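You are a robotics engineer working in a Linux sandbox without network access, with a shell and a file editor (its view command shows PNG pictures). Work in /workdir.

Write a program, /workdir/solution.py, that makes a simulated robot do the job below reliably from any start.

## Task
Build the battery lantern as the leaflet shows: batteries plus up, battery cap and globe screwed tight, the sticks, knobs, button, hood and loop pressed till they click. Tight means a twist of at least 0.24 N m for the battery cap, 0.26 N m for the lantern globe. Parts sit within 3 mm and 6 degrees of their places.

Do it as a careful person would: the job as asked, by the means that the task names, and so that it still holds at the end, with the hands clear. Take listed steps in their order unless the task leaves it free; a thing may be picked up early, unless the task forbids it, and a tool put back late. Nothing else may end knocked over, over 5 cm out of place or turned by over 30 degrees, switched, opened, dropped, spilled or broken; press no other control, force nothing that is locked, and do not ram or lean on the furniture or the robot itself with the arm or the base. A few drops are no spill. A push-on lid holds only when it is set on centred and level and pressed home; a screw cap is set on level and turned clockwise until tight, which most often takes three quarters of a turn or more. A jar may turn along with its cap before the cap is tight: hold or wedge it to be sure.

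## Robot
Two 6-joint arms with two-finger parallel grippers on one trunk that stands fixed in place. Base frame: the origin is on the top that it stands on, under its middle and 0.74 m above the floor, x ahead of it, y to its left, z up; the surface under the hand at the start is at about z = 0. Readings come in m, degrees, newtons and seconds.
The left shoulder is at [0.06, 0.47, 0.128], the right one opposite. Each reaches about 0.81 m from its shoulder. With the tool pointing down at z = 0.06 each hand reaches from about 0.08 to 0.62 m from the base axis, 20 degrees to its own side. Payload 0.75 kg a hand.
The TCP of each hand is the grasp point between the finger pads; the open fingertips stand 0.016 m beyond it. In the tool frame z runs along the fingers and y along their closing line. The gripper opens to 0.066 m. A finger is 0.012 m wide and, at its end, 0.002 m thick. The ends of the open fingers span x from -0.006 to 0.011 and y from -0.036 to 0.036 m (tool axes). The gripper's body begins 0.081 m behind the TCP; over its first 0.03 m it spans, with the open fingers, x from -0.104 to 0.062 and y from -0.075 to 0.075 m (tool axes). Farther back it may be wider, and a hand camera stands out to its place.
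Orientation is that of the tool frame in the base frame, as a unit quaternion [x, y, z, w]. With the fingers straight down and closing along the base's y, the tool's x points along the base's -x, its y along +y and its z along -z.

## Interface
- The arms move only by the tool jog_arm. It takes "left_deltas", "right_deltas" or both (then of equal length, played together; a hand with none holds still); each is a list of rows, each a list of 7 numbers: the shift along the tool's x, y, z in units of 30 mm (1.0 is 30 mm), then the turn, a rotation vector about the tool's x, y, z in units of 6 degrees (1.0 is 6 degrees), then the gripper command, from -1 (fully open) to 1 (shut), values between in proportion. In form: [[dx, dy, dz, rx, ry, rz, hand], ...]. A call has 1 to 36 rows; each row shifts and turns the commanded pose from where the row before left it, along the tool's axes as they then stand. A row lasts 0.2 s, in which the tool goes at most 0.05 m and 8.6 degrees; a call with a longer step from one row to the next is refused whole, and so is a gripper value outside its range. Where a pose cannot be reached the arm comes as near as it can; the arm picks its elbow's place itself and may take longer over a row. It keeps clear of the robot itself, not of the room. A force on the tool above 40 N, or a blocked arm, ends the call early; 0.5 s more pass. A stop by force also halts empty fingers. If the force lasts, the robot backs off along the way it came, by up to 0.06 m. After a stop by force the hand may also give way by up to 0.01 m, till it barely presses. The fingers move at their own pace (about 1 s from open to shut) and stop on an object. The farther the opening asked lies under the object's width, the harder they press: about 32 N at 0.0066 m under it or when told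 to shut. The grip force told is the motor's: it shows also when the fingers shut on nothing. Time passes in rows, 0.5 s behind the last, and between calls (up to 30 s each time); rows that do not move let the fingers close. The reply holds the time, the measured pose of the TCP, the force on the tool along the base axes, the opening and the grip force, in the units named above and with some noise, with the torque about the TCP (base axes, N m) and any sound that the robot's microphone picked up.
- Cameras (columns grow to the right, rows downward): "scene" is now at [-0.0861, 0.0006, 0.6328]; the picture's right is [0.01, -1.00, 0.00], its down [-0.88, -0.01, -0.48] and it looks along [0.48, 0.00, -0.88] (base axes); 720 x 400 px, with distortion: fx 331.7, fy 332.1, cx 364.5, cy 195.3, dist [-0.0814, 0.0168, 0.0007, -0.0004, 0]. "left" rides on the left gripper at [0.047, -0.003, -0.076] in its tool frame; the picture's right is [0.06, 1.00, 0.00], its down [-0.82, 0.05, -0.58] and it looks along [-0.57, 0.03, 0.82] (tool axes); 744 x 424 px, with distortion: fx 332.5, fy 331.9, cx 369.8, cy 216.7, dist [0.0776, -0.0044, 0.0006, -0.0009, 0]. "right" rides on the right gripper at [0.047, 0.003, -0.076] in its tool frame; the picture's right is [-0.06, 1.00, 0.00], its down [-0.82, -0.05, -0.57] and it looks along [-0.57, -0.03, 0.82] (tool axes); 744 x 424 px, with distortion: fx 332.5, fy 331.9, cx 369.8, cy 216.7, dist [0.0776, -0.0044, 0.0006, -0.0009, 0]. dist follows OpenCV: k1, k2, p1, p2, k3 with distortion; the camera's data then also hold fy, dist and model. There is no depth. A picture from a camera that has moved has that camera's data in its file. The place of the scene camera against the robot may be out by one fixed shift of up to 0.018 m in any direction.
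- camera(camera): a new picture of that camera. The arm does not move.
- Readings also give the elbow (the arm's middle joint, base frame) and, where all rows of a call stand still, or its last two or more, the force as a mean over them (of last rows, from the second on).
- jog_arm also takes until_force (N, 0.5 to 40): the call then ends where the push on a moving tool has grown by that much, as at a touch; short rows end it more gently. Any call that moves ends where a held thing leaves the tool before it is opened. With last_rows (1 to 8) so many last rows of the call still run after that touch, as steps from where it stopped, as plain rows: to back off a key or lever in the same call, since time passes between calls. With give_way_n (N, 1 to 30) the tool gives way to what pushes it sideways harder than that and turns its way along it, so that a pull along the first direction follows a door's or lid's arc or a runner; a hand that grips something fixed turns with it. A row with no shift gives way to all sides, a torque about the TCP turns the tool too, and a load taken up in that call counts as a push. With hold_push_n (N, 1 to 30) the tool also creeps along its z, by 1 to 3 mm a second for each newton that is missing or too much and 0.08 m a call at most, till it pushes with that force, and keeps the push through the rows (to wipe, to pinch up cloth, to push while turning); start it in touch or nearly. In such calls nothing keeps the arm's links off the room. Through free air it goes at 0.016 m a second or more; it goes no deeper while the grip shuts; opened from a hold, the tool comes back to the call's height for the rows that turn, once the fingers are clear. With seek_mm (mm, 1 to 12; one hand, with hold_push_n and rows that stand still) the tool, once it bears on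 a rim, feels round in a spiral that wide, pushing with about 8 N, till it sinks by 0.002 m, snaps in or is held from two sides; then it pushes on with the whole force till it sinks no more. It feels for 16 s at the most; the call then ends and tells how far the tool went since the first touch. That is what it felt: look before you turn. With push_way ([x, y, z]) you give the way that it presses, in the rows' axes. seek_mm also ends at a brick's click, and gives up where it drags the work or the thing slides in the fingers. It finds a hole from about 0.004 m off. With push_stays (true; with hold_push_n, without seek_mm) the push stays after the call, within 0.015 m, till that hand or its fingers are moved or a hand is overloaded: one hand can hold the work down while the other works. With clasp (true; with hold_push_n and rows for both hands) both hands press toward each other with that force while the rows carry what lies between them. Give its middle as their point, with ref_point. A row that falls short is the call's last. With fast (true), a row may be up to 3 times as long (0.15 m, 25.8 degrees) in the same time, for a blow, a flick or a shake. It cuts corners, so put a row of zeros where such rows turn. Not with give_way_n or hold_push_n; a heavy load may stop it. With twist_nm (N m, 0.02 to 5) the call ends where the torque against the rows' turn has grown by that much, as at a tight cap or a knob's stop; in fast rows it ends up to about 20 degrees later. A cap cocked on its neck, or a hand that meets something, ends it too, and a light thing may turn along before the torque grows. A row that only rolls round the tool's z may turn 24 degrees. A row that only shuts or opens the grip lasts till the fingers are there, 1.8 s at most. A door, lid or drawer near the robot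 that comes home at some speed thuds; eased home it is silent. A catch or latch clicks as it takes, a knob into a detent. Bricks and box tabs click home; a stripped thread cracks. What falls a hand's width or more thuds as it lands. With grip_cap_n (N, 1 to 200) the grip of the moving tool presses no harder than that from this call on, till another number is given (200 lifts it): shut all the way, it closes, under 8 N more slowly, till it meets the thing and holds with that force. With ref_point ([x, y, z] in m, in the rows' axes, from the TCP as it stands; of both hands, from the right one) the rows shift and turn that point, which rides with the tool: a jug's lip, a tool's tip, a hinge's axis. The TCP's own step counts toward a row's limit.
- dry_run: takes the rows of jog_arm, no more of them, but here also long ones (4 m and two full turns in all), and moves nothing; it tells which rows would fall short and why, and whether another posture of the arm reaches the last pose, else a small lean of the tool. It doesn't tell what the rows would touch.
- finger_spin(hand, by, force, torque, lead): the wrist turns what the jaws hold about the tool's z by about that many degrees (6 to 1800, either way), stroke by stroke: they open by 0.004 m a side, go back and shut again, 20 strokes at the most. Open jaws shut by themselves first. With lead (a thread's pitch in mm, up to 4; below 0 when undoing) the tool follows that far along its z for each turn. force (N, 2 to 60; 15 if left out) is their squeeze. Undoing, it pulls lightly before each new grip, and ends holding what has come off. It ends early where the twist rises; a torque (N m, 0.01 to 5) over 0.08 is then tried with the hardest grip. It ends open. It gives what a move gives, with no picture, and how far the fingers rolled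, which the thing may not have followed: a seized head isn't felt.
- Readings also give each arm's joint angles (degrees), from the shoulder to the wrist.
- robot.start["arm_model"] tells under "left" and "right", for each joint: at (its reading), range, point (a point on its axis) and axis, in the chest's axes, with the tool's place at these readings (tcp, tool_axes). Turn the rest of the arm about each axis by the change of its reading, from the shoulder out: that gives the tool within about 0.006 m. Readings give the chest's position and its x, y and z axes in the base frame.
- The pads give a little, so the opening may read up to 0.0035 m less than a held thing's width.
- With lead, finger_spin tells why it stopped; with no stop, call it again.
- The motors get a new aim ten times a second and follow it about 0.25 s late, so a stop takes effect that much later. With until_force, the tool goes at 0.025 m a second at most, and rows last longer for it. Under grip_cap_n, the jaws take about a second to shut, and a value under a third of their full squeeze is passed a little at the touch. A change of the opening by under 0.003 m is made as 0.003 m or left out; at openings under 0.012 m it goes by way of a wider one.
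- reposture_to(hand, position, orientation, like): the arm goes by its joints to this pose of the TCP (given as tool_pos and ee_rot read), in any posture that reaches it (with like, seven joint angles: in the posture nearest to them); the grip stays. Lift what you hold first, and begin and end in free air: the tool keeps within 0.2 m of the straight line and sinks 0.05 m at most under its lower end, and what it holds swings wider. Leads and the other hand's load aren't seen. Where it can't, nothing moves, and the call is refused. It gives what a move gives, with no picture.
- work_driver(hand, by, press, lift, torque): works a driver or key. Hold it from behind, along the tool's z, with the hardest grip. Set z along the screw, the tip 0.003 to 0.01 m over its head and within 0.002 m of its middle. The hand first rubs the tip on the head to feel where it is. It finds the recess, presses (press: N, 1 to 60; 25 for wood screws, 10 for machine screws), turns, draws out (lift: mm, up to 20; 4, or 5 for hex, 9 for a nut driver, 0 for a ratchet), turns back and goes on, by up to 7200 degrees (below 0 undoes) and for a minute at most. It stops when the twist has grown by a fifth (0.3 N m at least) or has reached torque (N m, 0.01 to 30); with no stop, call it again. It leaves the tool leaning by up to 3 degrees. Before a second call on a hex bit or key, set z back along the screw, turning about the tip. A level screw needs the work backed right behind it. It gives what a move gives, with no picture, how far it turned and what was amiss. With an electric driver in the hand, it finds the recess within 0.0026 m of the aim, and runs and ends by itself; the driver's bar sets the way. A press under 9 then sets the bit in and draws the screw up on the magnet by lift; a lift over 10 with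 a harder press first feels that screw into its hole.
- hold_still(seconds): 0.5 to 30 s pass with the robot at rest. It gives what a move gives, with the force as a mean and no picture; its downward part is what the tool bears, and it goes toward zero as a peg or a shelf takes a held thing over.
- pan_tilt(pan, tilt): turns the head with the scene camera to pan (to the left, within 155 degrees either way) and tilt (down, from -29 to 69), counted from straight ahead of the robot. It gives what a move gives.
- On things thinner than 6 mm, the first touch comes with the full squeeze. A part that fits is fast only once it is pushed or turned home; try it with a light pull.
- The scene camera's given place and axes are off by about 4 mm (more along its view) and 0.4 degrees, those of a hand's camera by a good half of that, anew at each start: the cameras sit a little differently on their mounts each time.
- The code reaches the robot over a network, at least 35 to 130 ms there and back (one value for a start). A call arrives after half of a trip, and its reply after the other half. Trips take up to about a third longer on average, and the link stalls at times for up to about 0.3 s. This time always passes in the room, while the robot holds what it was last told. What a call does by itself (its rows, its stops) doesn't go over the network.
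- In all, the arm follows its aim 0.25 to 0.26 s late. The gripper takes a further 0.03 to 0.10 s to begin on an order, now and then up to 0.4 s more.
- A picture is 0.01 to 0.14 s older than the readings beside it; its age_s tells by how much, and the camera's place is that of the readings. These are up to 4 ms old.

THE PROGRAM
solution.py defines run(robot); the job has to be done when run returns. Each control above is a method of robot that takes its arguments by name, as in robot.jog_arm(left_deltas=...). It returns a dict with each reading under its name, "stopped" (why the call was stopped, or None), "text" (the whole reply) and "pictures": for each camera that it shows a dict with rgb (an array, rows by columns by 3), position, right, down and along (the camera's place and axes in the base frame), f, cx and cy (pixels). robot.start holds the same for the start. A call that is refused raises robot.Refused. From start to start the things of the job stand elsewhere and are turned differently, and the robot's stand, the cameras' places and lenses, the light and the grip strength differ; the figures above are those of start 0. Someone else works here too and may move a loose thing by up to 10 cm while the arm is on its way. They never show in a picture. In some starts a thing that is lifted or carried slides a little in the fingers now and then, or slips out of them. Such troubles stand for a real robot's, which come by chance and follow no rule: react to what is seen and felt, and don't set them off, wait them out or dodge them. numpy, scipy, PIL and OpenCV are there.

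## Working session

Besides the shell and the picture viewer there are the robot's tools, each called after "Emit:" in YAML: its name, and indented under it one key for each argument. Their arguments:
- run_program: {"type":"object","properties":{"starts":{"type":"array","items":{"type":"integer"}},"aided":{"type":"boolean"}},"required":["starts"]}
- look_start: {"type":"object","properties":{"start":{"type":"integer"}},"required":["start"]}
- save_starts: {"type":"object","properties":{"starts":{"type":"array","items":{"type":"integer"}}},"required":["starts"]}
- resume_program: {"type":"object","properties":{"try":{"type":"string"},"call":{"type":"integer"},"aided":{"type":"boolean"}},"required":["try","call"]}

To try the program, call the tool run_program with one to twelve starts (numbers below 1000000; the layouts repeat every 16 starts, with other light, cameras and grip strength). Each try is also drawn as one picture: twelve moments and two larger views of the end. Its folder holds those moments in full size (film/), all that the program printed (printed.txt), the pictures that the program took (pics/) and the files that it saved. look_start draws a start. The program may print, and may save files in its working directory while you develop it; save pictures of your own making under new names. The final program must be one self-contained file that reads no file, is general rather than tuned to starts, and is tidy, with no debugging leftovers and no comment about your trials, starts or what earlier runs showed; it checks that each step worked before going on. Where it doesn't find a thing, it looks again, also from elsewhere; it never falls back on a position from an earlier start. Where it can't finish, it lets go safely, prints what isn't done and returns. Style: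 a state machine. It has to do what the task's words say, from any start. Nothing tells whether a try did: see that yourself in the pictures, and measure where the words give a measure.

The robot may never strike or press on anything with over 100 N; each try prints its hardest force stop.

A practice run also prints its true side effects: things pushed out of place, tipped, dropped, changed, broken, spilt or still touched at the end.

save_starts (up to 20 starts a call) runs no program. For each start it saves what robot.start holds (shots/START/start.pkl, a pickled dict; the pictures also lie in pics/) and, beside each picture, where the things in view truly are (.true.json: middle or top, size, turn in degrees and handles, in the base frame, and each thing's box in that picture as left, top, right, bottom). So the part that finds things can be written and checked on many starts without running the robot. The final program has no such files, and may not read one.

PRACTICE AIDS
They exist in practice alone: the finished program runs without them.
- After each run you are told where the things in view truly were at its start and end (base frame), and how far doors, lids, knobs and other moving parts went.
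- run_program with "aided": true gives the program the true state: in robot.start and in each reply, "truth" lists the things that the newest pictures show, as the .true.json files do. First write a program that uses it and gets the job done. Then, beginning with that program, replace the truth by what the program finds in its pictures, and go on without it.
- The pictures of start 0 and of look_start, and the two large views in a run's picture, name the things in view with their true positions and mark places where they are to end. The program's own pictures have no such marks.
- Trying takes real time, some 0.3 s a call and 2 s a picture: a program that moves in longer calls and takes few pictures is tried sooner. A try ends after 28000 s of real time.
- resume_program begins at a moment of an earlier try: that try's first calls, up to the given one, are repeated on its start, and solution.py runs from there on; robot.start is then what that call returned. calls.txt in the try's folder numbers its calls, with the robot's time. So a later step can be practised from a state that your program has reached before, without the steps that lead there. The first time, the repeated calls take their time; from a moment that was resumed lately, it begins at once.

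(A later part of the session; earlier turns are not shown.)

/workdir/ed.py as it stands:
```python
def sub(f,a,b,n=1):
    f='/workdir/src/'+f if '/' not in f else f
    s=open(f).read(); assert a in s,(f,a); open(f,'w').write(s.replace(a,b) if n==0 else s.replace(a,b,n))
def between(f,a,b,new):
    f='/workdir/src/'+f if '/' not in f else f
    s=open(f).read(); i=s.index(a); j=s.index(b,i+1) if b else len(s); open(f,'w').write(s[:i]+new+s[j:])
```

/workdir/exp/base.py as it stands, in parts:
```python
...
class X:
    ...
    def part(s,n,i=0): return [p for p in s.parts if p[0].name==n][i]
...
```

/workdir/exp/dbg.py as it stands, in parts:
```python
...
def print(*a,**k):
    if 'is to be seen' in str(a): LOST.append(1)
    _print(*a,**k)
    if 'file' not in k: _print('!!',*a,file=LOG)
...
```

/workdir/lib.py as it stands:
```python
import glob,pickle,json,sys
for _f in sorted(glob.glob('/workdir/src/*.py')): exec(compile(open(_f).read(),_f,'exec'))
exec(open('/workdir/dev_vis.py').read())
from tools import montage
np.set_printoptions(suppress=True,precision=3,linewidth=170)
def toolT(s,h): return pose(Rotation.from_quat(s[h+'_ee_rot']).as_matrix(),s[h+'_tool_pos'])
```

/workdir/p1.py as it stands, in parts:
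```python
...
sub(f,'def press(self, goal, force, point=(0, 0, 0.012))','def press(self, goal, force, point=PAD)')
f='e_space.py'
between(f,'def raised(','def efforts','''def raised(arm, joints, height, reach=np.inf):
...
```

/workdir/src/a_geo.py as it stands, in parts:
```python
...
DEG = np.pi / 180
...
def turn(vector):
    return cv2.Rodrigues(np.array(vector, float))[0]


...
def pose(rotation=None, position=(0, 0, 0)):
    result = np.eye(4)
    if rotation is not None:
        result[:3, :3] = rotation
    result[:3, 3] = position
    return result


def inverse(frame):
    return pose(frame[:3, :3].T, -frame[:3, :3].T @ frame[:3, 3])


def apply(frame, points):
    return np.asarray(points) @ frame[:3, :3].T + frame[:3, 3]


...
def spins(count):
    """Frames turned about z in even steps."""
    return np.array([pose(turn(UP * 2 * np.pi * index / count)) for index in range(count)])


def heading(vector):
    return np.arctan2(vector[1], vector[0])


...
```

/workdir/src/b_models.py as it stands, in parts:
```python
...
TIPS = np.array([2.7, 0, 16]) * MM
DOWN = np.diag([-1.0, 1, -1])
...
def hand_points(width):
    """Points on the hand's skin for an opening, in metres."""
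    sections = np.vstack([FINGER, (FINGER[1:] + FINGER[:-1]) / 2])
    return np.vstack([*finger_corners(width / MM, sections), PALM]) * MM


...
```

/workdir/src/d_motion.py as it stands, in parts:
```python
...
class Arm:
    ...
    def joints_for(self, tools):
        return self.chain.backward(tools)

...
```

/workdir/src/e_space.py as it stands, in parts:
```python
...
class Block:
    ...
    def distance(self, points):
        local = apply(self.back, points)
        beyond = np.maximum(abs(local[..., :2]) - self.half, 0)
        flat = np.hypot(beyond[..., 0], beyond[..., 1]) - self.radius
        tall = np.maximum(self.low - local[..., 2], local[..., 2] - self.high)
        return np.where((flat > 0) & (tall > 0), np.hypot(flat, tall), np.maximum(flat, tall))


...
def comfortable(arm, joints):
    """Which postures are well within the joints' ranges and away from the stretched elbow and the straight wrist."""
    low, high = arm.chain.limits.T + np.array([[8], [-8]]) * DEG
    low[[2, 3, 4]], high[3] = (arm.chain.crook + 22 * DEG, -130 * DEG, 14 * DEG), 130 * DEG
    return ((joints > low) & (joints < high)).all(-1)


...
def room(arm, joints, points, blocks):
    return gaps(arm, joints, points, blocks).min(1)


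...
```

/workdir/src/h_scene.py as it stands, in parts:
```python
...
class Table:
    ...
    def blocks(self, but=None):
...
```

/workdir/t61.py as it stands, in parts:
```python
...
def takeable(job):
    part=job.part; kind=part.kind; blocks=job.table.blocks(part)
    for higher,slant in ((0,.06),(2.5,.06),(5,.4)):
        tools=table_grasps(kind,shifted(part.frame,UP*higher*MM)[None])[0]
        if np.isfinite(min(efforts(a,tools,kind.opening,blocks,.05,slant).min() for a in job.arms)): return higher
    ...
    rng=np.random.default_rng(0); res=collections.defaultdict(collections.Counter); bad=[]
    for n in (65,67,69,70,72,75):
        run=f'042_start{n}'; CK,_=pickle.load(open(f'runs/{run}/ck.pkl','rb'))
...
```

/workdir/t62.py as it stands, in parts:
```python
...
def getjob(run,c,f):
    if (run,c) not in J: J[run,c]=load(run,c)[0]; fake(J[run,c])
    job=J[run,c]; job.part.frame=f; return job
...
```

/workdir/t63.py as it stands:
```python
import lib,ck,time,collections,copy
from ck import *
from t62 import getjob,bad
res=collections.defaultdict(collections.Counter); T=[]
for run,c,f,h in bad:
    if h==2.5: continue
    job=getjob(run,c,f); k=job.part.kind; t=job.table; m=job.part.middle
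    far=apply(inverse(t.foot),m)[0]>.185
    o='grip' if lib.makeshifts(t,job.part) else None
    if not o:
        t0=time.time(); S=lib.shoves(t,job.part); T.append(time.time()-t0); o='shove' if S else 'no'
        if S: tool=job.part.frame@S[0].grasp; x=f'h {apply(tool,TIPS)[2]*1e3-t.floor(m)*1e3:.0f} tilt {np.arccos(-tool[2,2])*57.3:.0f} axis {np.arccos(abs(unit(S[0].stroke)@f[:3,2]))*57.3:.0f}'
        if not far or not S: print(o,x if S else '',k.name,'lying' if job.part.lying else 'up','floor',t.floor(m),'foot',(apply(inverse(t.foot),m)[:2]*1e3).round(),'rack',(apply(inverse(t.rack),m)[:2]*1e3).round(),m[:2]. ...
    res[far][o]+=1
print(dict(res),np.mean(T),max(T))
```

```bash
cd /workdir && cat > t64.py <<'E'
import lib,ck,time,collections,copy
from ck import *
from t62 import getjob,bad
n=0
for run,c,f,h in bad:
    job=getjob(run,c,f); k=job.part.kind; t=job.table; m=job.part.middle; a=(apply(inverse(t.foot),m)[:2]*1e3).round()
    if tuple(a) in((206,178),(214,121),(221,43),(224,111),(193,-85),(213,-129)):
        print(k.name,a,m.round(3),[(fr[:3,3].round(3),round(np.degrees(heading(fr[:3,0]))),round(hf,3)) for fr,hf in t.leaflets][:3])
        body=apply(f,k.points); blocks=t.blocks(job.part)
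        d=[b.distance(body).min() for b in blocks]; i=np.argsort(d)[:2]; print('  near',[(j,round(d[j]*1e3),blocks[j].radius,blocks[j].high,blocks[j].half) for j in i])
        for arm in t.arms:
            for lean in (0,20,40):
                tools=np.array([pose(turn([0,-lean*DEG,0]),m*[1,1,0]+[0,0,.008])@s@pose(DOWN)@pose(None,-TIPS) for s in spins(8)])
                j=arm.joints_for(tools); print('  ',arm.side,lean,comfortable(arm,j).astype(int),(room(arm,np.nan_to_num(j),hand_points(0),blocks)*1e3).round())
E
python t64.py; ls exp; cat exp/x5.py exp/x6.py
```

```text
black knob [206. 178.] [0.426 0.146 0.01 ] [(array([0.716, 1.001, 0.   ]), -11, np.float64(0.261)), (array([ 0.451, -1.184,  0.   ]), 0, np.float64(0.27)), (array([ 0.416, -0.068,  0.   ]), 2, np.float64(0.213))]
  near [(np.int64(12), 0, 0, 0.305, array([0.03 , 0.217])), (np.int64(53), 78, np.float64(0.007), np.float64(0.05), array([0, 0]))]
   left 0 [1 1 1 0 1 1 1 1] [-1. -0.  0.  0.  0.  0.  0. -0.]
   left 20 [1 1 1 1 1 1 1 1] [0. 0. 0. 0. 0. 0. 0. 0.]
   left 40 [1 1 0 1 1 1 1 1] [ 0. -2. -1.  0. -2.  0. -3. -1.]
   right 0 [0 0 0 0 0 0 0 0] [40. 40. 40. 40. 40. 40. 40. 40.]
   right 20 [0 0 0 0 0 0 0 0] [40. 40. 40. 40. 40. 40. 40. 40.]
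   right 40 [0 0 0 0 0 0 0 0] [40. 40. 40. 40. 40. 40. 40. 40.]
battery [193. -85.] [ 0.412 -0.117  0.007] [(array([0.716, 1.001, 0.   ]), -11, np.float64(0.261)), (array([ 0.451, -1.184,  0.   ]), 0, np.float64(0.27)), (array([ 0.416, -0.068,  0.   ]), 2, np.float64(0.213))]
  near [(np.int64(12), 0, 0, 0.305, array([0.03 , 0.217])), (np.int64(53), 24, np.float64(0.029), np.float64(0.0285), array([0, 0]))]
   left 0 [0 0 0 0 0 0 0 0] [40. 40. 40. 40. 40. 40. 40. 40.]
   left 20 [0 0 0 0 0 0 0 0] [40. 40. 40. 40. 40. 40. 40. 40.]
   left 40 [0 0 0 0 0 0 0 0] [40. 40. 40. 40. 40. 40. 40. 40.]
   right 0 [1 1 1 1 1 0 1 1] [0. 0. 0. 0. 0. 0. 0. 0.]
   right 20 [1 1 1 1 1 1 1 1] [0. 0. 0. 0. 0. 0. 0. 0.]
   right 40 [1 1 1 1 1 1 0 1] [-6. -4. -3. -6. -8. -6. -4. -4.]
reflector cap [224. 111.] [0.444 0.08  0.012] [(array([0.716, 1.001, 0.   ]), -11, np.float64(0.261)), (array([ 0.451, -1.184,  0.   ]), 0, np.float64(0.27)), (array([ 0.416, -0.068,  0.   ]), 2, np.float64(0.213))]
  near [(np.int64(12), 0, 0, 0.305, array([0.03 , 0.217])), (np.int64(13), 74, 0, 0.305, array([0.03 , 0.217]))]
   left 0 [1 1 1 0 1 1 1 1] [-16. -15. -13. -11. -10. -11. -13. -15.]
   left 20 [1 1 1 1 1 1 1 1] [0. 0. 0. 0. 0. 0. 0. 0.]
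   left 40 [1 1 0 1 1 1 1 1] [0. 0. 0. 0. 0. 0. 0. 0.]
   right 0 [0 0 0 0 0 0 0 0] [40. 40. 40. 40. 40. 40. 40. 40.]
   right 20 [0 0 0 0 0 0 0 0] [40. 40. 40. 40. 40. 40. 40. 40.]
   right 40 [0 0 0 0 0 0 0 0] [-15.  40.  40. -17. -13. -10.  -9. -10.]
white knob [ 213. -129.] [ 0.481 -0.102  0.01 ] [(array([0.535, 1.051, 0.   ]), 3, np.float64(0.237)), (array([0.474, 0.08 , 0.   ]), 1, np.float64(0.213)), (array([0.428, 0.96 , 0.   ]), 0, np.float64(0.394))]
  near [(np.int64(10), 0, 0, 0.305, array([0.03 , 0.217])), (np.int64(48), 79, np.float64(0.0282), np.float64(0.088), array([0, 0]))]
   left 0 [0 0 0 0 0 0 0 0] [40. 40. 40. 40. 40. 40. 40. 40.]
   left 20 [0 0 0 0 0 0 0 0] [40. 40. 40. 40. 40. 40. 40. 40.]
   left 40 [0 0 0 0 0 0 0 0] [40. 40. 40. 40. 40. 40. 40. 40.]
   right 0 [1 1 1 1 1 0 1 1] [0. 0. 0. 0. 0. 0. 0. 0.]
   right 20 [1 1 1 1 1 0 1 1] [0. 0. 0. 0. 0. 0. 0. 0.]
   right 40 [1 1 1 1 1 1 0 1] [  0.  -2. -19. -15. -24.  -6. -16.  -8.]
led stick [221.  43.] [0.486 0.07  0.007] [(array([0.535, 1.051, 0.   ]), 3, np.float64(0.237)), (array([0.474, 0.08 , 0.   ]), 1, np.float64(0.213)), (array([0.428, 0.96 , 0.   ]), 0, np.float64(0.394))]
  near [(np.int64(10), 0, 0, 0.305, array([0.03 , 0.217])), (np.int64(11), 91, 0, 0.305, array([0.03 , 0.217]))]
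   left 0 [1 1 1 0 1 1 1 0] [0. 0. 0. 0. 0. 0. 0. 0.]
   left 20 [1 1 1 0 1 1 1 1] [0. 0. 0. 0. 0. 0. 0. 0.]
   left 40 [1 1 0 1 1 1 1 1] [0. 0. 0. 0. 0. 0. 0. 0.]
   right 0 [0 0 0 0 0 0 0 0] [40. 40. 40. 40. 40. 40. 40. 40.]
   right 20 [0 0 0 0 0 0 0 0] [40. 40. 40. 40. 40. 40. 40. 40.]
   right 40 [0 0 0 0 0 0 0 0] [40. 40. 40. 40. 40. 40. 40. 40.]
battery [214. 121.] [ 0.485 -0.009  0.007] [(array([ 0.486, -0.09 ,  0.   ]), -3, np.float64(0.212)), (array([0.43 , 0.816, 0.   ]), 0, np.float64(0.394))]
  near [(np.int64(8), 0, 0, 0.305, array([0.03 , 0.216])), (np.int64(53), 58, np.float64(0.022), np.float64(0.0095), array([0, 0]))]
   left 0 [0 0 0 0 0 0 0 0] [40. 40. 40. 40. 40. 40. 40. 40.]
   left 20 [0 0 0 0 0 0 0 0] [0. 0. 0. 0. 0. 0. 0. 0.]
   left 40 [1 1 0 1 1 1 1 1] [0. 0. 0. 0. 0. 0. 0. 0.]
   right 0 [0 0 0 0 0 0 0 0] [40. 40. 40. 40. 40. 40. 40. 40.]
   right 20 [1 1 1 1 1 0 1 1] [0. 0. 0. 0. 0. 0. 0. 0.]
   right 40 [1 1 1 1 1 1 0 1] [0. 0. 0. 0. 0. 0. 0. 0.]
base.py
dbg.py
e1.py
e2.py
e3.py
e4.py
e5.py
e6.py
e7.py
e8.py
x1.py
x2.py
x3.py
x4.py
x5.py
x6.py
RESUME=[('032_start0',333),('032_start1',368),('032_start2',491),('032_start3',497)]
STOP=lambda job,state: job.setbacks>6
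_restore=restore
def restore(*a):
    job,st=_restore(*a); job.part=None; job.table.phantoms=[]; job.resume=job.survey; return job,job.choose
_choose=Job.choose
def choose(self):
    r=_choose(self); self.setbacks=1; return r
Job.choose=choose
RESUME=[('033_start0',847),('033_start0',2094)]
STOP=lambda job,state: job.setbacks>3 or state.__name__ in('screw','record')
```

```bash
cd /workdir && cat > tmp/p.py <<'E'
from ed import *
sub('e_space.py','''        beyond = np.maximum(abs(local[..., :2]) - self.half, 0)
        flat = np.hypot(beyond[..., 0], beyond[..., 1]) - self.radius
''','''        x, y = abs(local[..., 0]) - self.half[0], abs(local[..., 1]) - self.half[1]
        flat = np.where((x > 0) & (y > 0), np.hypot(x, y), np.maximum(x, y)) - self.radius
''')
E
PYTHONPATH=. python tmp/p.py; sed -i 's/for n in (65,67,69,70,72,75):/for n in (65,67,69,70):/; s/for higher,slant in ((0,.06),(2.5,.06),(5,.4)):/for higher,slant in ((0,.06),(2.5,.06)):/' t61.py; time python t61.py; time python t63.py | sort | cut -c1-140; cat exp/x3.py
```

```text
black knob {0: 26, 2.5: 2, None: 4}
red button {0: 29, None: 2, 2.5: 1}
white knob {0: 26, None: 5, 2.5: 1}
battery {0: 69, None: 30, 2.5: 5}
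battery cap {0: 31, None: 1}
seal ring {0: 32}
led stick {0: 77, 2.5: 6, None: 13}
reflector cap {0: 32}
globe {0: 31, None: 1}
hood {0: 32}
carry loop {0: 30, None: 2}
no  battery lying floor 0 foot [183. -12.] rack [  90. -262.] [ 0.4  -0.04]
no  battery lying floor 0.01 foot [ 78. 278.] rack [-16.  27.] [0.39 0.25]
no  battery lying floor 0.01 foot [ 95. 215.] rack [  3. -34.] [0.41 0.09]
no  black knob lying floor 0 foot [198.  46.] rack [ 104. -203.] [0.46 0.07]
no  carry loop up floor 0 foot [ 183. -155.] rack [  89. -405.] [ 0.4  -0.19]
no  led stick lying floor 0 foot [177. 113.] rack [  85. -135.] [ 0.49 -0.01]
no  led stick lying floor 0 foot [199. -10.] rack [ 108. -258.] [ 0.51 -0.14]
no  led stick lying floor 0 foot [281. 181.] rack [188. -70.] [0.5  0.15]
no  white knob lying floor 0 foot [177.  65.] rack [  84. -186.] [0.4  0.03]
shove h 12 tilt 0 axis 57 led stick lying floor 0 foot [-60.  73.] rack [-155. -180.] [0.2 0.1]
shove h 12 tilt 0 axis 80 battery lying floor 0 foot [-33. -76.] rack [-126. -328.] [ 0.23 -0.05]
shove h 12 tilt 20 axis 10 battery lying floor 0.0193 foot [-17.  15.] rack [-111. -237.] [0.25 0.04]
shove h 12 tilt 20 axis 67 battery lying floor 0 foot [-203.  -71.] rack [-295. -326.] [ 0.06 -0.05]
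shove h 12 tilt 20 axis 81 white knob lying floor 0.01 foot [ 77. 287.] rack [-16.  37.] [0.39 0.26]
shove h 12 tilt 40 axis 16 battery lying floor 0.0193 foot [-12. -23.] rack [-105. -275.] [0.25 0.  ]
shove h 4 tilt 0 axis 25 red button lying floor 0 foot [ 32. 161.] rack [-61. -89.] [0.25 0.13]
shove h 4 tilt 0 axis 44 battery lying floor 0 foot [ 47. 157.] rack [-45. -92.] [0.36 0.03]
shove h 4 tilt 0 axis 62 white knob lying floor 0.006 foot [-35.  55.] rack [-128. -195.] [0.18 0.02]
shove h 4 tilt 0 axis 74 battery lying floor 0 foot [ 17. 178.] rack [-76. -73.] [0.24 0.15]
shove h 4 tilt 20 axis 19 battery lying floor 0 foot [-43.  79.] rack [-136. -171.] [0.18 0.05]
shove h 4 tilt 20 axis 23 led stick lying floor 0 foot [146. 231.] rack [ 53. -18.] [0.46 0.1 ]
shove h 4 tilt 20 axis 32 battery lying floor 0.006 foot [-36.  54.] rack [-130. -196.] [0.18 0.02]
shove h 4 tilt 20 axis 44 white knob lying floor 0 foot [ -73. -327.] rack [-162. -577.] [ 0.24 -0.46]
shove h 4 tilt 20 axis 53 battery lying floor 0 foot [   8. -156.] rack [ -86. -407.] [ 0.23 -0.19]
shove h 4 tilt 20 axis 78 battery lying floor 0.01 foot [109. 305.] rack [16. 56.] [0.42 0.18]
shove h 4 tilt 20 axis 8 led stick lying floor 0.0193 foot [-5. 39.] rack [ -98. -211.] [0.21 0.01]
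shove h 8 tilt 20 axis 14 black knob lying floor 0 foot [-152.   84.] rack [-245. -167.] [0.16 0.05]
shove h 8 tilt 20 axis 20 red button lying floor 0.0193 foot [-22.   4.] rack [-116. -248.] [0.24 0.03]
shove h 8 tilt 20 axis 61 battery lying floor 0 foot [ 109. -125.] rack [  15. -376.] [ 0.33 -0.16]
shove h 8 tilt 20 axis 84 battery lying floor 0.01 foot [ 84. 214.] rack [ -9. -35.] [0.4  0.09]
shove h 8 tilt 40 axis 41 battery cap lying floor 0 foot [159.  69.] rack [  66. -181.] [0.38 0.04]
{np.False_: Counter({'shove': 22, 'grip': 21, 'no': 6}), np.True_: Counter({'shove': 5, 'no': 3, 'grip': 1})} 5.284107201629215 11.041486978
RESUME=[('026_start37',392),('026_start18',396),('026_start39',695)]
STOP=lambda job,state: job.step is not None and job.step.kind is REFLECTOR or job.setbacks>3
real	2m14.332s
user	2m13.815s
sys	0m0.493s

real	3m18.399s
user	3m4.126s
sys	0m26.418s
```

```bash
cd /workdir && ls && wc -l src/*.py && cat exp/dbg.py && cat exp/x3.py exp/x4.py exp/x5.py exp/x6.py
```

```text
bak
build.py
ck.py
dev_vis.py
ds.py
ed.py
exp
kin.py
lg.sh
lib.py
m_foot.py
m_parts.py
p1.py
p2.py
p3.py
pics
runs
shots
solution.py
src
st.py
start0
t1.py
t10.py
t11.py
t12.py
t13.py
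t2.py
t20.py
t21.py
t22.py
t23.py
t24.py
t25.py
t26.py
t27.py
t28.py
t29.py
t3.py
t30.py
t31.py
t32.py
t33.py
t34.py
t35.py
t36.py
t37.py
t38.py
t39.py
t4.py
t40.py
t41.py
t42.py
t43.py
t44.py
t45.py
t46.py
t47.py
t48.py
t49.py
t5.py
t50.py
t51.py
t52.py
t53.py
t54.py
t55.py
t56.py
t57.py
t6.py
t60.py
t61.py
t62.py
t63.py
t64.py
t7.py
t8.py
t9.py
tmp
tools.py
v.py
vis.py
xlib.py
   350 src/a_geo.py
   225 src/b_models.py
    64 src/c_arm.py
   216 src/d_motion.py
   138 src/e_space.py
    62 src/f_calibrate.py
   195 src/g_detect.py
   266 src/h_scene.py
   214 src/i_plan.py
   588 src/j_job.py
  2318 total
import pickle,time,sys,types,os
np.set_printoptions(suppress=True,precision=2,linewidth=200)
LOG=open('log.txt','w',buffering=1)
def show(x): return np.round(np.asarray(x)*[1e3,1e3,1e3,57.296,57.296,57.296],1)
def note(*a): print('  ',*[round(float(x),4 if abs(x)<.1 else 2) if isinstance(x,(float,np.floating)) else x for x in a],file=LOG)
NC=[0]; VIEWS=[]
class Spy:
    def __init__(s,r): s.r=r; s.start=r.start; s.Refused=r.Refused
    def __getattr__(s,n):
        def f(**a):
            r=getattr(s.r,n)(**a); NC[0]+=1
            extra=[l for l in r['text'].split('\n') if l and not l.startswith(('t:','left_','right_','chest','head','stops so','left joints','right joints'))]
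            if extra and n!='camera' and (n!='dry_run' or 'short' in r['text']): print('   >>',NC[0],n,' | '.join(extra)[:260],file=LOG)
            return r
        return f
_look=Arm.look
def look(self):
    v=_look(self); VIEWS.append(dict(call=NC[0],side=self.side,frame=v.frame,tool=v.tool,width=self.width)); print('   [pic',NC[0],']',file=LOG); return v
Arm.look=look
_print=print
LOST=[]
def print(*a,**k):
    if 'is to be seen' in str(a): LOST.append(1)
    _print(*a,**k)
    if 'file' not in k: _print('!!',*a,file=LOG)
def dump(job,state):
    t=job.table; P=lambda p:None if p is None else (p.kind.name,p.frame,p.score,p.moves,p.troubles)
    d=dict(state=state.__name__,resume=job.resume.__name__,arms=[{k:v for k,v in a.__dict__.items() if k not in('link','chain')} for a in job.arms],
      table=dict(foot=t.foot,rack=t.rack,leaflets=t.leaflets,clutter=t.clutter),lists={k:[P(p) for p in getattr(t,k)] for k in('loose','fitted','phantoms')},
      job={k:v for k,v in job.__dict__.items() if k not in('link','arms','table','arm','step','part','move','resume')},clicks=job.link.clicks,arm=job.arms.index(job.arm),
      step=job.step and STEPS.index(job.step),part=P(job.part),pi=t.loose.index(job.part) if job.part in t.loose else None,
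      move=job.move and (job.arms.index(job.move.arm),job.move.grasp,job.move.opening,job.move.stop,job.move.stroke),call=NC[0])
    CK[NC[0]]=pickle.dumps(d); pickle.dump((CK,VIEWS),open('ck.pkl','wb'))
CK={}
def trace(job,state):
    print(f'{NC[0]} t={job.link.state["t"]:.0f} cpu={time.process_time():.0f} {state.__name__} {job.step.kind.name if job.step else ""}',file=LOG); dump(job,state)
    if STOP and STOP(job,state) or LOST: raise SystemExit
STOP=None
def restore(robot,path,call):
    d=pickle.loads(pickle.load(open(path,'rb'))[0][call]); st=pickle.load(open('/workdir/shots/0/start.pkl','rb')); real=robot.start
    robot.start={**st,**{k:v for k,v in real.items() if k!='pictures'}}; job=Job(robot); K={k.name:k for k in KINDS}; NC[0]=call
    def P(p):
        if p is None: return None
        q=Part(K[p[0]],p[1],p[2]); q.moves,q.troubles=p[3:]; return q
    for a,x in zip(job.arms,d['arms']): a.__dict__.update(x)
    job.table.__dict__.update(d['table']); job.__dict__.update(d['job']); job.link.clicks=d['clicks']
    for k,v in d['lists'].items(): setattr(job.table,k,[P(p) for p in v])
    job.arm=job.arms[d['arm']]; job.step=None if d['step'] is None else STEPS[d['step']]; job.part=P(d['part']) if d['pi'] is None else job.table.loose[d['pi']]
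    job.move=d['move'] and Move(job.arms[d['move'][0]],*d['move'][1:]); job.resume=getattr(job,d.get('resume','survey'))
    if job.step and job.held is not None and job.step.kind not in (CAP,LOOP): job.held=squared(job.held)
    return job,getattr(job,d['state'])
def pick(t):
    T=lambda r,c:[float(l.split()[1]) for l in open(f'/workdir/runs/{r}/calls.txt') if l.split()[0]==str(c)][0]
    r,c=min(RESUME,key=lambda x:abs(T(*x)-t)); note('resumed',r,c,T(r,c),t); return f'/workdir/runs/{r}/ck.pkl',c
def run(robot):
    robot=Spy(robot); job,state=(Job(robot),None) if not RESUME else restore(robot,*pick(robot.start['t']))
    try: job.run(state)
    except SystemExit: pass
    except Exception:
        import traceback; traceback.print_exc(file=LOG); _print(traceback.format_exc()[-600:])
RESUME=None
RESUME=[('026_start37',392),('026_start18',396),('026_start39',695)]
STOP=lambda job,state: job.step is not None and job.step.kind is REFLECTOR or job.setbacks>3
STOP=lambda job,state: job.setbacks>4
RESUME=[('032_start0',333),('032_start1',368),('032_start2',491),('032_start3',497)]
STOP=lambda job,state: job.setbacks>6
_restore=restore
def restore(*a):
    job,st=_restore(*a); job.part=None; job.table.phantoms=[]; job.resume=job.survey; return job,job.choose
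_choose=Job.choose
def choose(self):
    r=_choose(self); self.setbacks=1; return r
Job.choose=choose
RESUME=[('033_start0',847),('033_start0',2094)]
STOP=lambda job,state: job.setbacks>3 or state.__name__ in('screw','record')
```

```bash
cd /workdir && cat src/i_plan.py
```

```text
# ---------------------------------------------------------------- planning

class Step:
    """A step of the leaflet. The seats are on a base, as they end up. Over its seat, a part can pass sideways at the
    height `clear`, has found its way in under the height `home`, and is let go from the height `proud`, by opening the
    hand a `gap` wider. A part that hides its seat is held aside by `peek` for the last look, and it may go on at a `tilt`."""

    def __init__(self, kind, base, places, height, fastening, clear, home, proud, gap=7, peek=0, tilt=0):
        self.kind, self.base, self.fastening = kind, base, fastening
        self.seats = [pose(None, np.array([*place, height]) * MM) for place in places]
        self.clear, self.home, self.proud, self.peek = clear * MM, home * MM, proud * MM, peek * MM
        self.opening = min(kind.width + gap * MM, 0.066)
        self.turns = spins(36) @ pose(turn([tilt * DEG, 0, 0]))


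AXIS = [(0, 0)]
STEPS = [*(Step(knob, FOOT, [PINS[knob.name]], 20, "click", 10, 7.5, 1.5) for knob in KNOBS),
         Step(BATTERY, FOOT, TUBES, 20, "drop", 34, 12, 4),
         Step(CAP, FOOT, [NECK], 46, "screw", 25, 10, 7, gap=11),
         Step(RING, CAP, AXIS, 28.5, "hook", 16, 14, 15, gap=18, tilt=6),
         Step(STICK, CAP, SOCKETS, 36.5, "click", 9.5, 8.3, 4.5),
         Step(REFLECTOR, CAP, AXIS, 95, "drop", 8, 4, 0),
         Step(GLOBE, CAP, AXIS, 37, "screw", 79, 10.5, 7, gap=11),
         Step(HOOD, GLOBE, AXIS, 82, "click", 6, 3.5, 1.2, peek=90),
         Step(LOOP, HOOD, AXIS, 28.5, "click", 8.5, 5, 1.2, gap=26)]
HANDOVER_COST = 3
TIPPING_COST = 30
SHOVE = 0.03


def whims(failures, shape):
    """Chance costs that grow with the number of failures, so that the same choice is not made again and again."""
    return np.random.default_rng(failures).random(shape) * 2 * max(failures - 1, 0)


def squared(held):
    """A held part's frame turned about its axis until its y points along the tool's."""
    return held @ pose(turn(UP * (heading(held[1, :3]) - np.pi / 2)))


def clamped(kind, held):
    """A part's frame in the tool's frame once the fingers have straightened and centred it."""
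    grip, axis = apply(held, UP * kind.level), held[:3, 2]
    held = pose(swing(axis, unit(axis * [1, 0, 1])), [grip[0], -kind.aside, grip[2]]) @ shifted(held, -grip)
    return held if kind in (CAP, LOOP) else squared(held)


def grasps_of(kind):
    """The tool's frames in the part's frame; from above, the fingers pass on both sides of the loop's bow."""
    return np.array([spins(4)[int(kind is LOOP and abs(pitch) < 45 * DEG)] @ kind.grasp(pitch) for pitch in kind.pitches])


def sight_costs(kind):
    """What each pitch costs at the lantern, where the camera must see the seat and not look straight along a slender part."""
    pitches = kind.pitches / DEG
    return (np.maximum(-10 - pitches, 0) / 12) ** 2 + 3 * (kind.level > 4 * kind.radius) * (abs(pitches - 27) < 9)


def table_grasps(kind, frames, count=36):
    """For each frame and pitch, the tool frames that take a part resting there, with the fingers closing level."""
    sideways = np.cross(UP, frames[:, :3, 2])
    if np.linalg.norm(sideways[0]) < 0.7:
        return frames[:, None, None] @ spins(2 if kind is LOOP else count) @ grasps_of(kind)[:, None]
    rolls = [pose(turn(UP * (heading(way @ frame[:3, :3]) - np.pi / 2))) for frame, way in zip(frames, sideways)]
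    return (frames @ rolls)[:, None, None] @ spins(2) @ grasps_of(kind)[:, None]


def seat_costs(arm, step, seat, blocks):
    tools = shifted(seat, UP * step.proud) @ step.turns @ grasps_of(step.kind)[:, None]
    return efforts(arm, tools, step.opening, blocks, step.clear - step.proud + 0.012, 0.3).min(1) + sight_costs(step.kind)


def next_seat(table, step):
    """The free seat that would be hardest to fill last."""
    base = table.frame_of(step.base)
    taken = [(table.foot @ part.frame)[:3, 3] for part in table.has(step.kind)]
    seats = [pose(table.foot[:3, :3], (base @ seat)[:3, 3]) for seat in step.seats]
    free = [seat for seat in seats if all(np.linalg.norm(seat[:3, 3] - place) > 0.01 for place in taken)]

    def hardness(seat):
        blocks = table.blocks() + [Block(other, *section) for other in free if other is not seat for section in step.kind.profile]
        return min(seat_costs(arm, step, seat, blocks).min() for arm in table.arms)

    return max(free, key=hardness) if len(free) > 1 else free[0]


def free_spots(table, part, near, count=10):
    """Places on the bare table with room for a part, spread out and as near as can be to some points."""
    spots = np.array([(x, y, 0) for x in np.arange(0, 0.5, 0.02) for y in np.arange(-0.5, 0.5, 0.02)])
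    size = max(part.kind.radius, part.kind.height / 2)
    spare = clearance(spots[:, None] + 0.004 * UP, table.blocks(part), 0.1)[:, 0] - size
    costs = np.max([np.linalg.norm((spots - point)[:, :2], axis=1) for point in near], 0) + 2 * np.maximum(0.04 - spare, 0)
    costs[(spare < 0.012) | (np.linalg.norm(spots, axis=1) < 0.11)] = np.inf
    chosen = []
    while len(chosen) < count and np.isfinite(costs.min()):
        chosen.append(spots[costs.argmin()])
        costs[np.linalg.norm(spots - chosen[-1], axis=1) < 0.045] = np.inf
    return chosen


def home_ground(arm):
    """The point of the table where an arm has the most freedom."""
    return arm.chain.shoulder * [1, 0.5, 0] + [0.26, 0, 0]


def table_rests(kind, spots):
    """Arrays of frames in which a part can be left at some spots: first standing, if it is steady, and then lying."""
    if kind is not STICK:
        yield np.array([pose(None, spot) for spot in spots])
    for rest in [rest for rest, _ in kind.rests if abs(rest[2, 2]) < 0.35]:
        yield np.concatenate([pose(None, spot) @ kind.placings(rest) for spot in spots[:6]])


def laying_tools(kind, held, rests, lean):
    """The tool frames that hold a part on the table in some rests, or leaning from them by an angle."""
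    frames = rests[:, None] @ spins(24 if abs(rests[0, 2, 2]) > 0.95 else 2) @ pose(turn([0, lean, 0]))
    frames[..., 2, 3] -= (frames[..., 2, :3] @ kind.points.T).min(-1) + frames[..., 2, 3] if lean else 0
    return (frames @ inverse(squared(held))).reshape(-1, 4, 4)


def lean_of(frame):
    return np.arccos(np.clip(frame[2, 2], -1, 1))


class Move:
    """A way to handle a part: the arm, its tool's frame in the part's frame, the fingers' opening, and either the stop at
    which the part is put down for a new grip, or the stroke by which it is shoved, or neither if it goes to its seat."""

    def __init__(self, arm, grasp, opening, stop=None, stroke=None):
        self.arm, self.grasp, self.opening, self.stop, self.stroke = arm, grasp, opening, stop, stroke


def cheapest(costs, count):
    """The indices of the least finite costs of an array."""
    return [index for index in zip(*np.unravel_index(np.argsort(costs, axis=None)[:count], costs.shape)) if np.isfinite(costs[index])]


def afloat(table, part):
    """A part's frame, lifted out of the floor if it was measured too low."""
    depth = table.floor(part.middle) - apply(part.frame, part.kind.points)[:, 2].min()
    return shifted(part.frame, UP * max(depth, 0) * (part.kind is not LOOP))


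def moves(table, step, part, seat, count=16):
    """The ways to bring a part to its seat, or to a better place on the table, the best first."""
    kind, blocks, frame = part.kind, table.blocks(part), afloat(table, part)
    for higher, slant in ((0, 0.06), (2.5, 0.06), (0, 0.4), (2.5, 0.4)):
        tools = table_grasps(kind, shifted(frame, UP * higher * MM)[None])[0]
        taking = np.array([efforts(arm, tools, kind.opening, blocks, 0.05, slant) for arm in table.arms])
        if np.isfinite(taking.min()):
            break
    onward = np.array([seat_costs(arm, step, seat, blocks) for arm in table.arms])
    stops = np.full(onward.shape, None)
    handover = HANDOVER_COST * (1 + part.moves) ** 2
    if not (taking.min(2) + onward).min() < taking.min() + onward.min() + handover:
        near = [home_ground(table.nearest_arm(part.middle))] if frame[2, 2] < -0.7 else [arm.chain.shoulder for arm in table.arms] + [seat[:3, 3]]
        spots = free_spots(table, part, near)
        for rests in list(table_rests(kind, spots))[:1 if frame[2, 2] > 0.7 else 2]:
            there = np.array([efforts(arm, table_grasps(kind, rests, 12), kind.opening, blocks, 0.05).min(2) for arm in table.arms])
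            via = there + (there + onward[:, None]).min((0, 2))[:, None] + handover + 2 * (rests[0, 2, 2] < 0.5)
            for index in zip(*np.nonzero(via.min(1) < onward)):
                stops[index], onward[index] = rests[via.argmin(1)[index]], via.min(1)[index]
        for index in zip(*np.nonzero(np.isinf(onward) & (frame[2, 2] < 0.7))):
            stops[index], onward[index] = pose(None, spots[0]), handover + TIPPING_COST * abs(kind.pitches[index[1]] + 10 * DEG)
    costs = taking + onward[..., None] + whims(part.troubles, taking.shape)
    return [Move(table.arms[side], inverse(frame) @ tools[pitch, spin], kind.opening, stops[side, pitch])
            for side, pitch, spin in cheapest(costs, count)]


def makeshifts(table, part):
    """Ways to take a part out of a tight place by any grip that there is room for, the best first."""
    kind, frame, opening = part.kind, afloat(table, part), min(part.kind.width + 8 * MM, 0.066)
    lowest = kind.profile[kind.profile[:, 1] < kind.level, 1].max() + 8 * MM
    shifts = np.linspace(0, lowest - kind.level, 3) if part.lying else np.array([0, 2.5, 5]) * MM
    tools = table_grasps(kind, np.array([frame @ pose(None, UP * shift) for shift in shifts]))
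    costs = np.array([efforts(arm, tools, opening, table.blocks(part), 0.05) for arm in table.arms])
    stop = pose(None, free_spots(table, part, [home_ground(table.nearest_arm(part.middle))], 1)[0])
    return [Move(table.arms[side], inverse(frame) @ tools[tuple(index)], opening, stop)
            for side, *index in cheapest(costs + whims(part.troubles, costs.shape), 6)]


def shoves(table, part):
    """Ways to shove a part into the open with the closed fingertips, the best first."""
    kind, blocks, frame, floor = part.kind, table.blocks(part), afloat(table, part), table.floor(part.middle)
    own, middle = [Block(frame, *section) for section in kind.profile], part.middle * [1, 1, 0] + UP * floor
    walls = [block for block in blocks if block.distance(middle - UP * MM) > 0]
    body, pushes = apply(frame, kind.points), []
    for way in circle(1, 0, 24):
        spare = clearance(body + np.linspace(0, SHOVE, 7)[:, None, None] * way, walls).min(1)
        if spare.min() > min(spare[0], 0) - 1 * MM and spare[-1] > spare[0] + 4 * MM:
            across = np.cross(UP, way)
            for lane, height in product(np.linspace(-0.8, 0.8, 5), np.array([4, 8, 12]) * MM):
                trail = middle + across * lane * ((body - middle) @ across).max() + UP * height - np.arange(0.06, 0, -MM)[:, None] * way * [1, 1, 0]
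                gaps_behind = clearance(trail[None], own)[0]
                start = trail[(gaps_behind < 7 * MM).argmax()]
                if gaps_behind.min() < 0 and clearance(start[None, None], walls).min() > 1.5 * MM:
                    pushes.append((2 * abs(lane) + 0.4 * height / MM - 200 * spare[-1], start, way * (SHOVE + 5 * MM)))
    pushes = sorted(pushes, key=lambda push: push[0])[:30]
    leans = np.array([pose(turn(axis * lean * DEG) @ DOWN) for lean, count in ((0, 1), (20, 4), (40, 4)) for axis in circle(1, 0, count)])
    turns = (spins(8)[:, None] @ leans @ pose(None, -TIPS)).reshape(-1, 4, 4)
    tools = np.array([[pose(None, start + stroke * share) @ turns for _, start, stroke in pushes] for share in (0, 0.5, 1)]).reshape(3, -1, len(turns), 4, 4)
    costs = np.array([np.maximum(efforts(arm, tools[0], 0, blocks + own, 0.05, 1), efforts(arm, tools[1:], 0, blocks, 0.05, 1).max(0))
                      for arm in table.arms]) + np.reshape([push[0] for push in pushes], (-1, 1))
    return [Move(table.arms[side], inverse(frame) @ tools[0, push, spin], 0, stroke=pushes[push][2])
            for side, push, spin in cheapest(costs + whims(part.troubles, costs.shape), 6)]


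def settled(part):
    """The rest on the table that a part falls into from its frame."""
    rest = max((rest for rest, _ in part.kind.rests), key=lambda rest: -abs(rest[2, 2] - part.frame[2, 2]))
    if abs(rest[2, 2]) > 0.95:
        return pose(swing(part.frame[:3, 2], rest[:3, 2]) @ part.frame[:3, :3], part.frame[:3, 3] * [1, 1, 0] + rest[:3, 3])
    return pose(turn(UP * heading(part.frame[:3, 2])), part.frame[:3, 3] * [1, 1, 0]) @ rest
```

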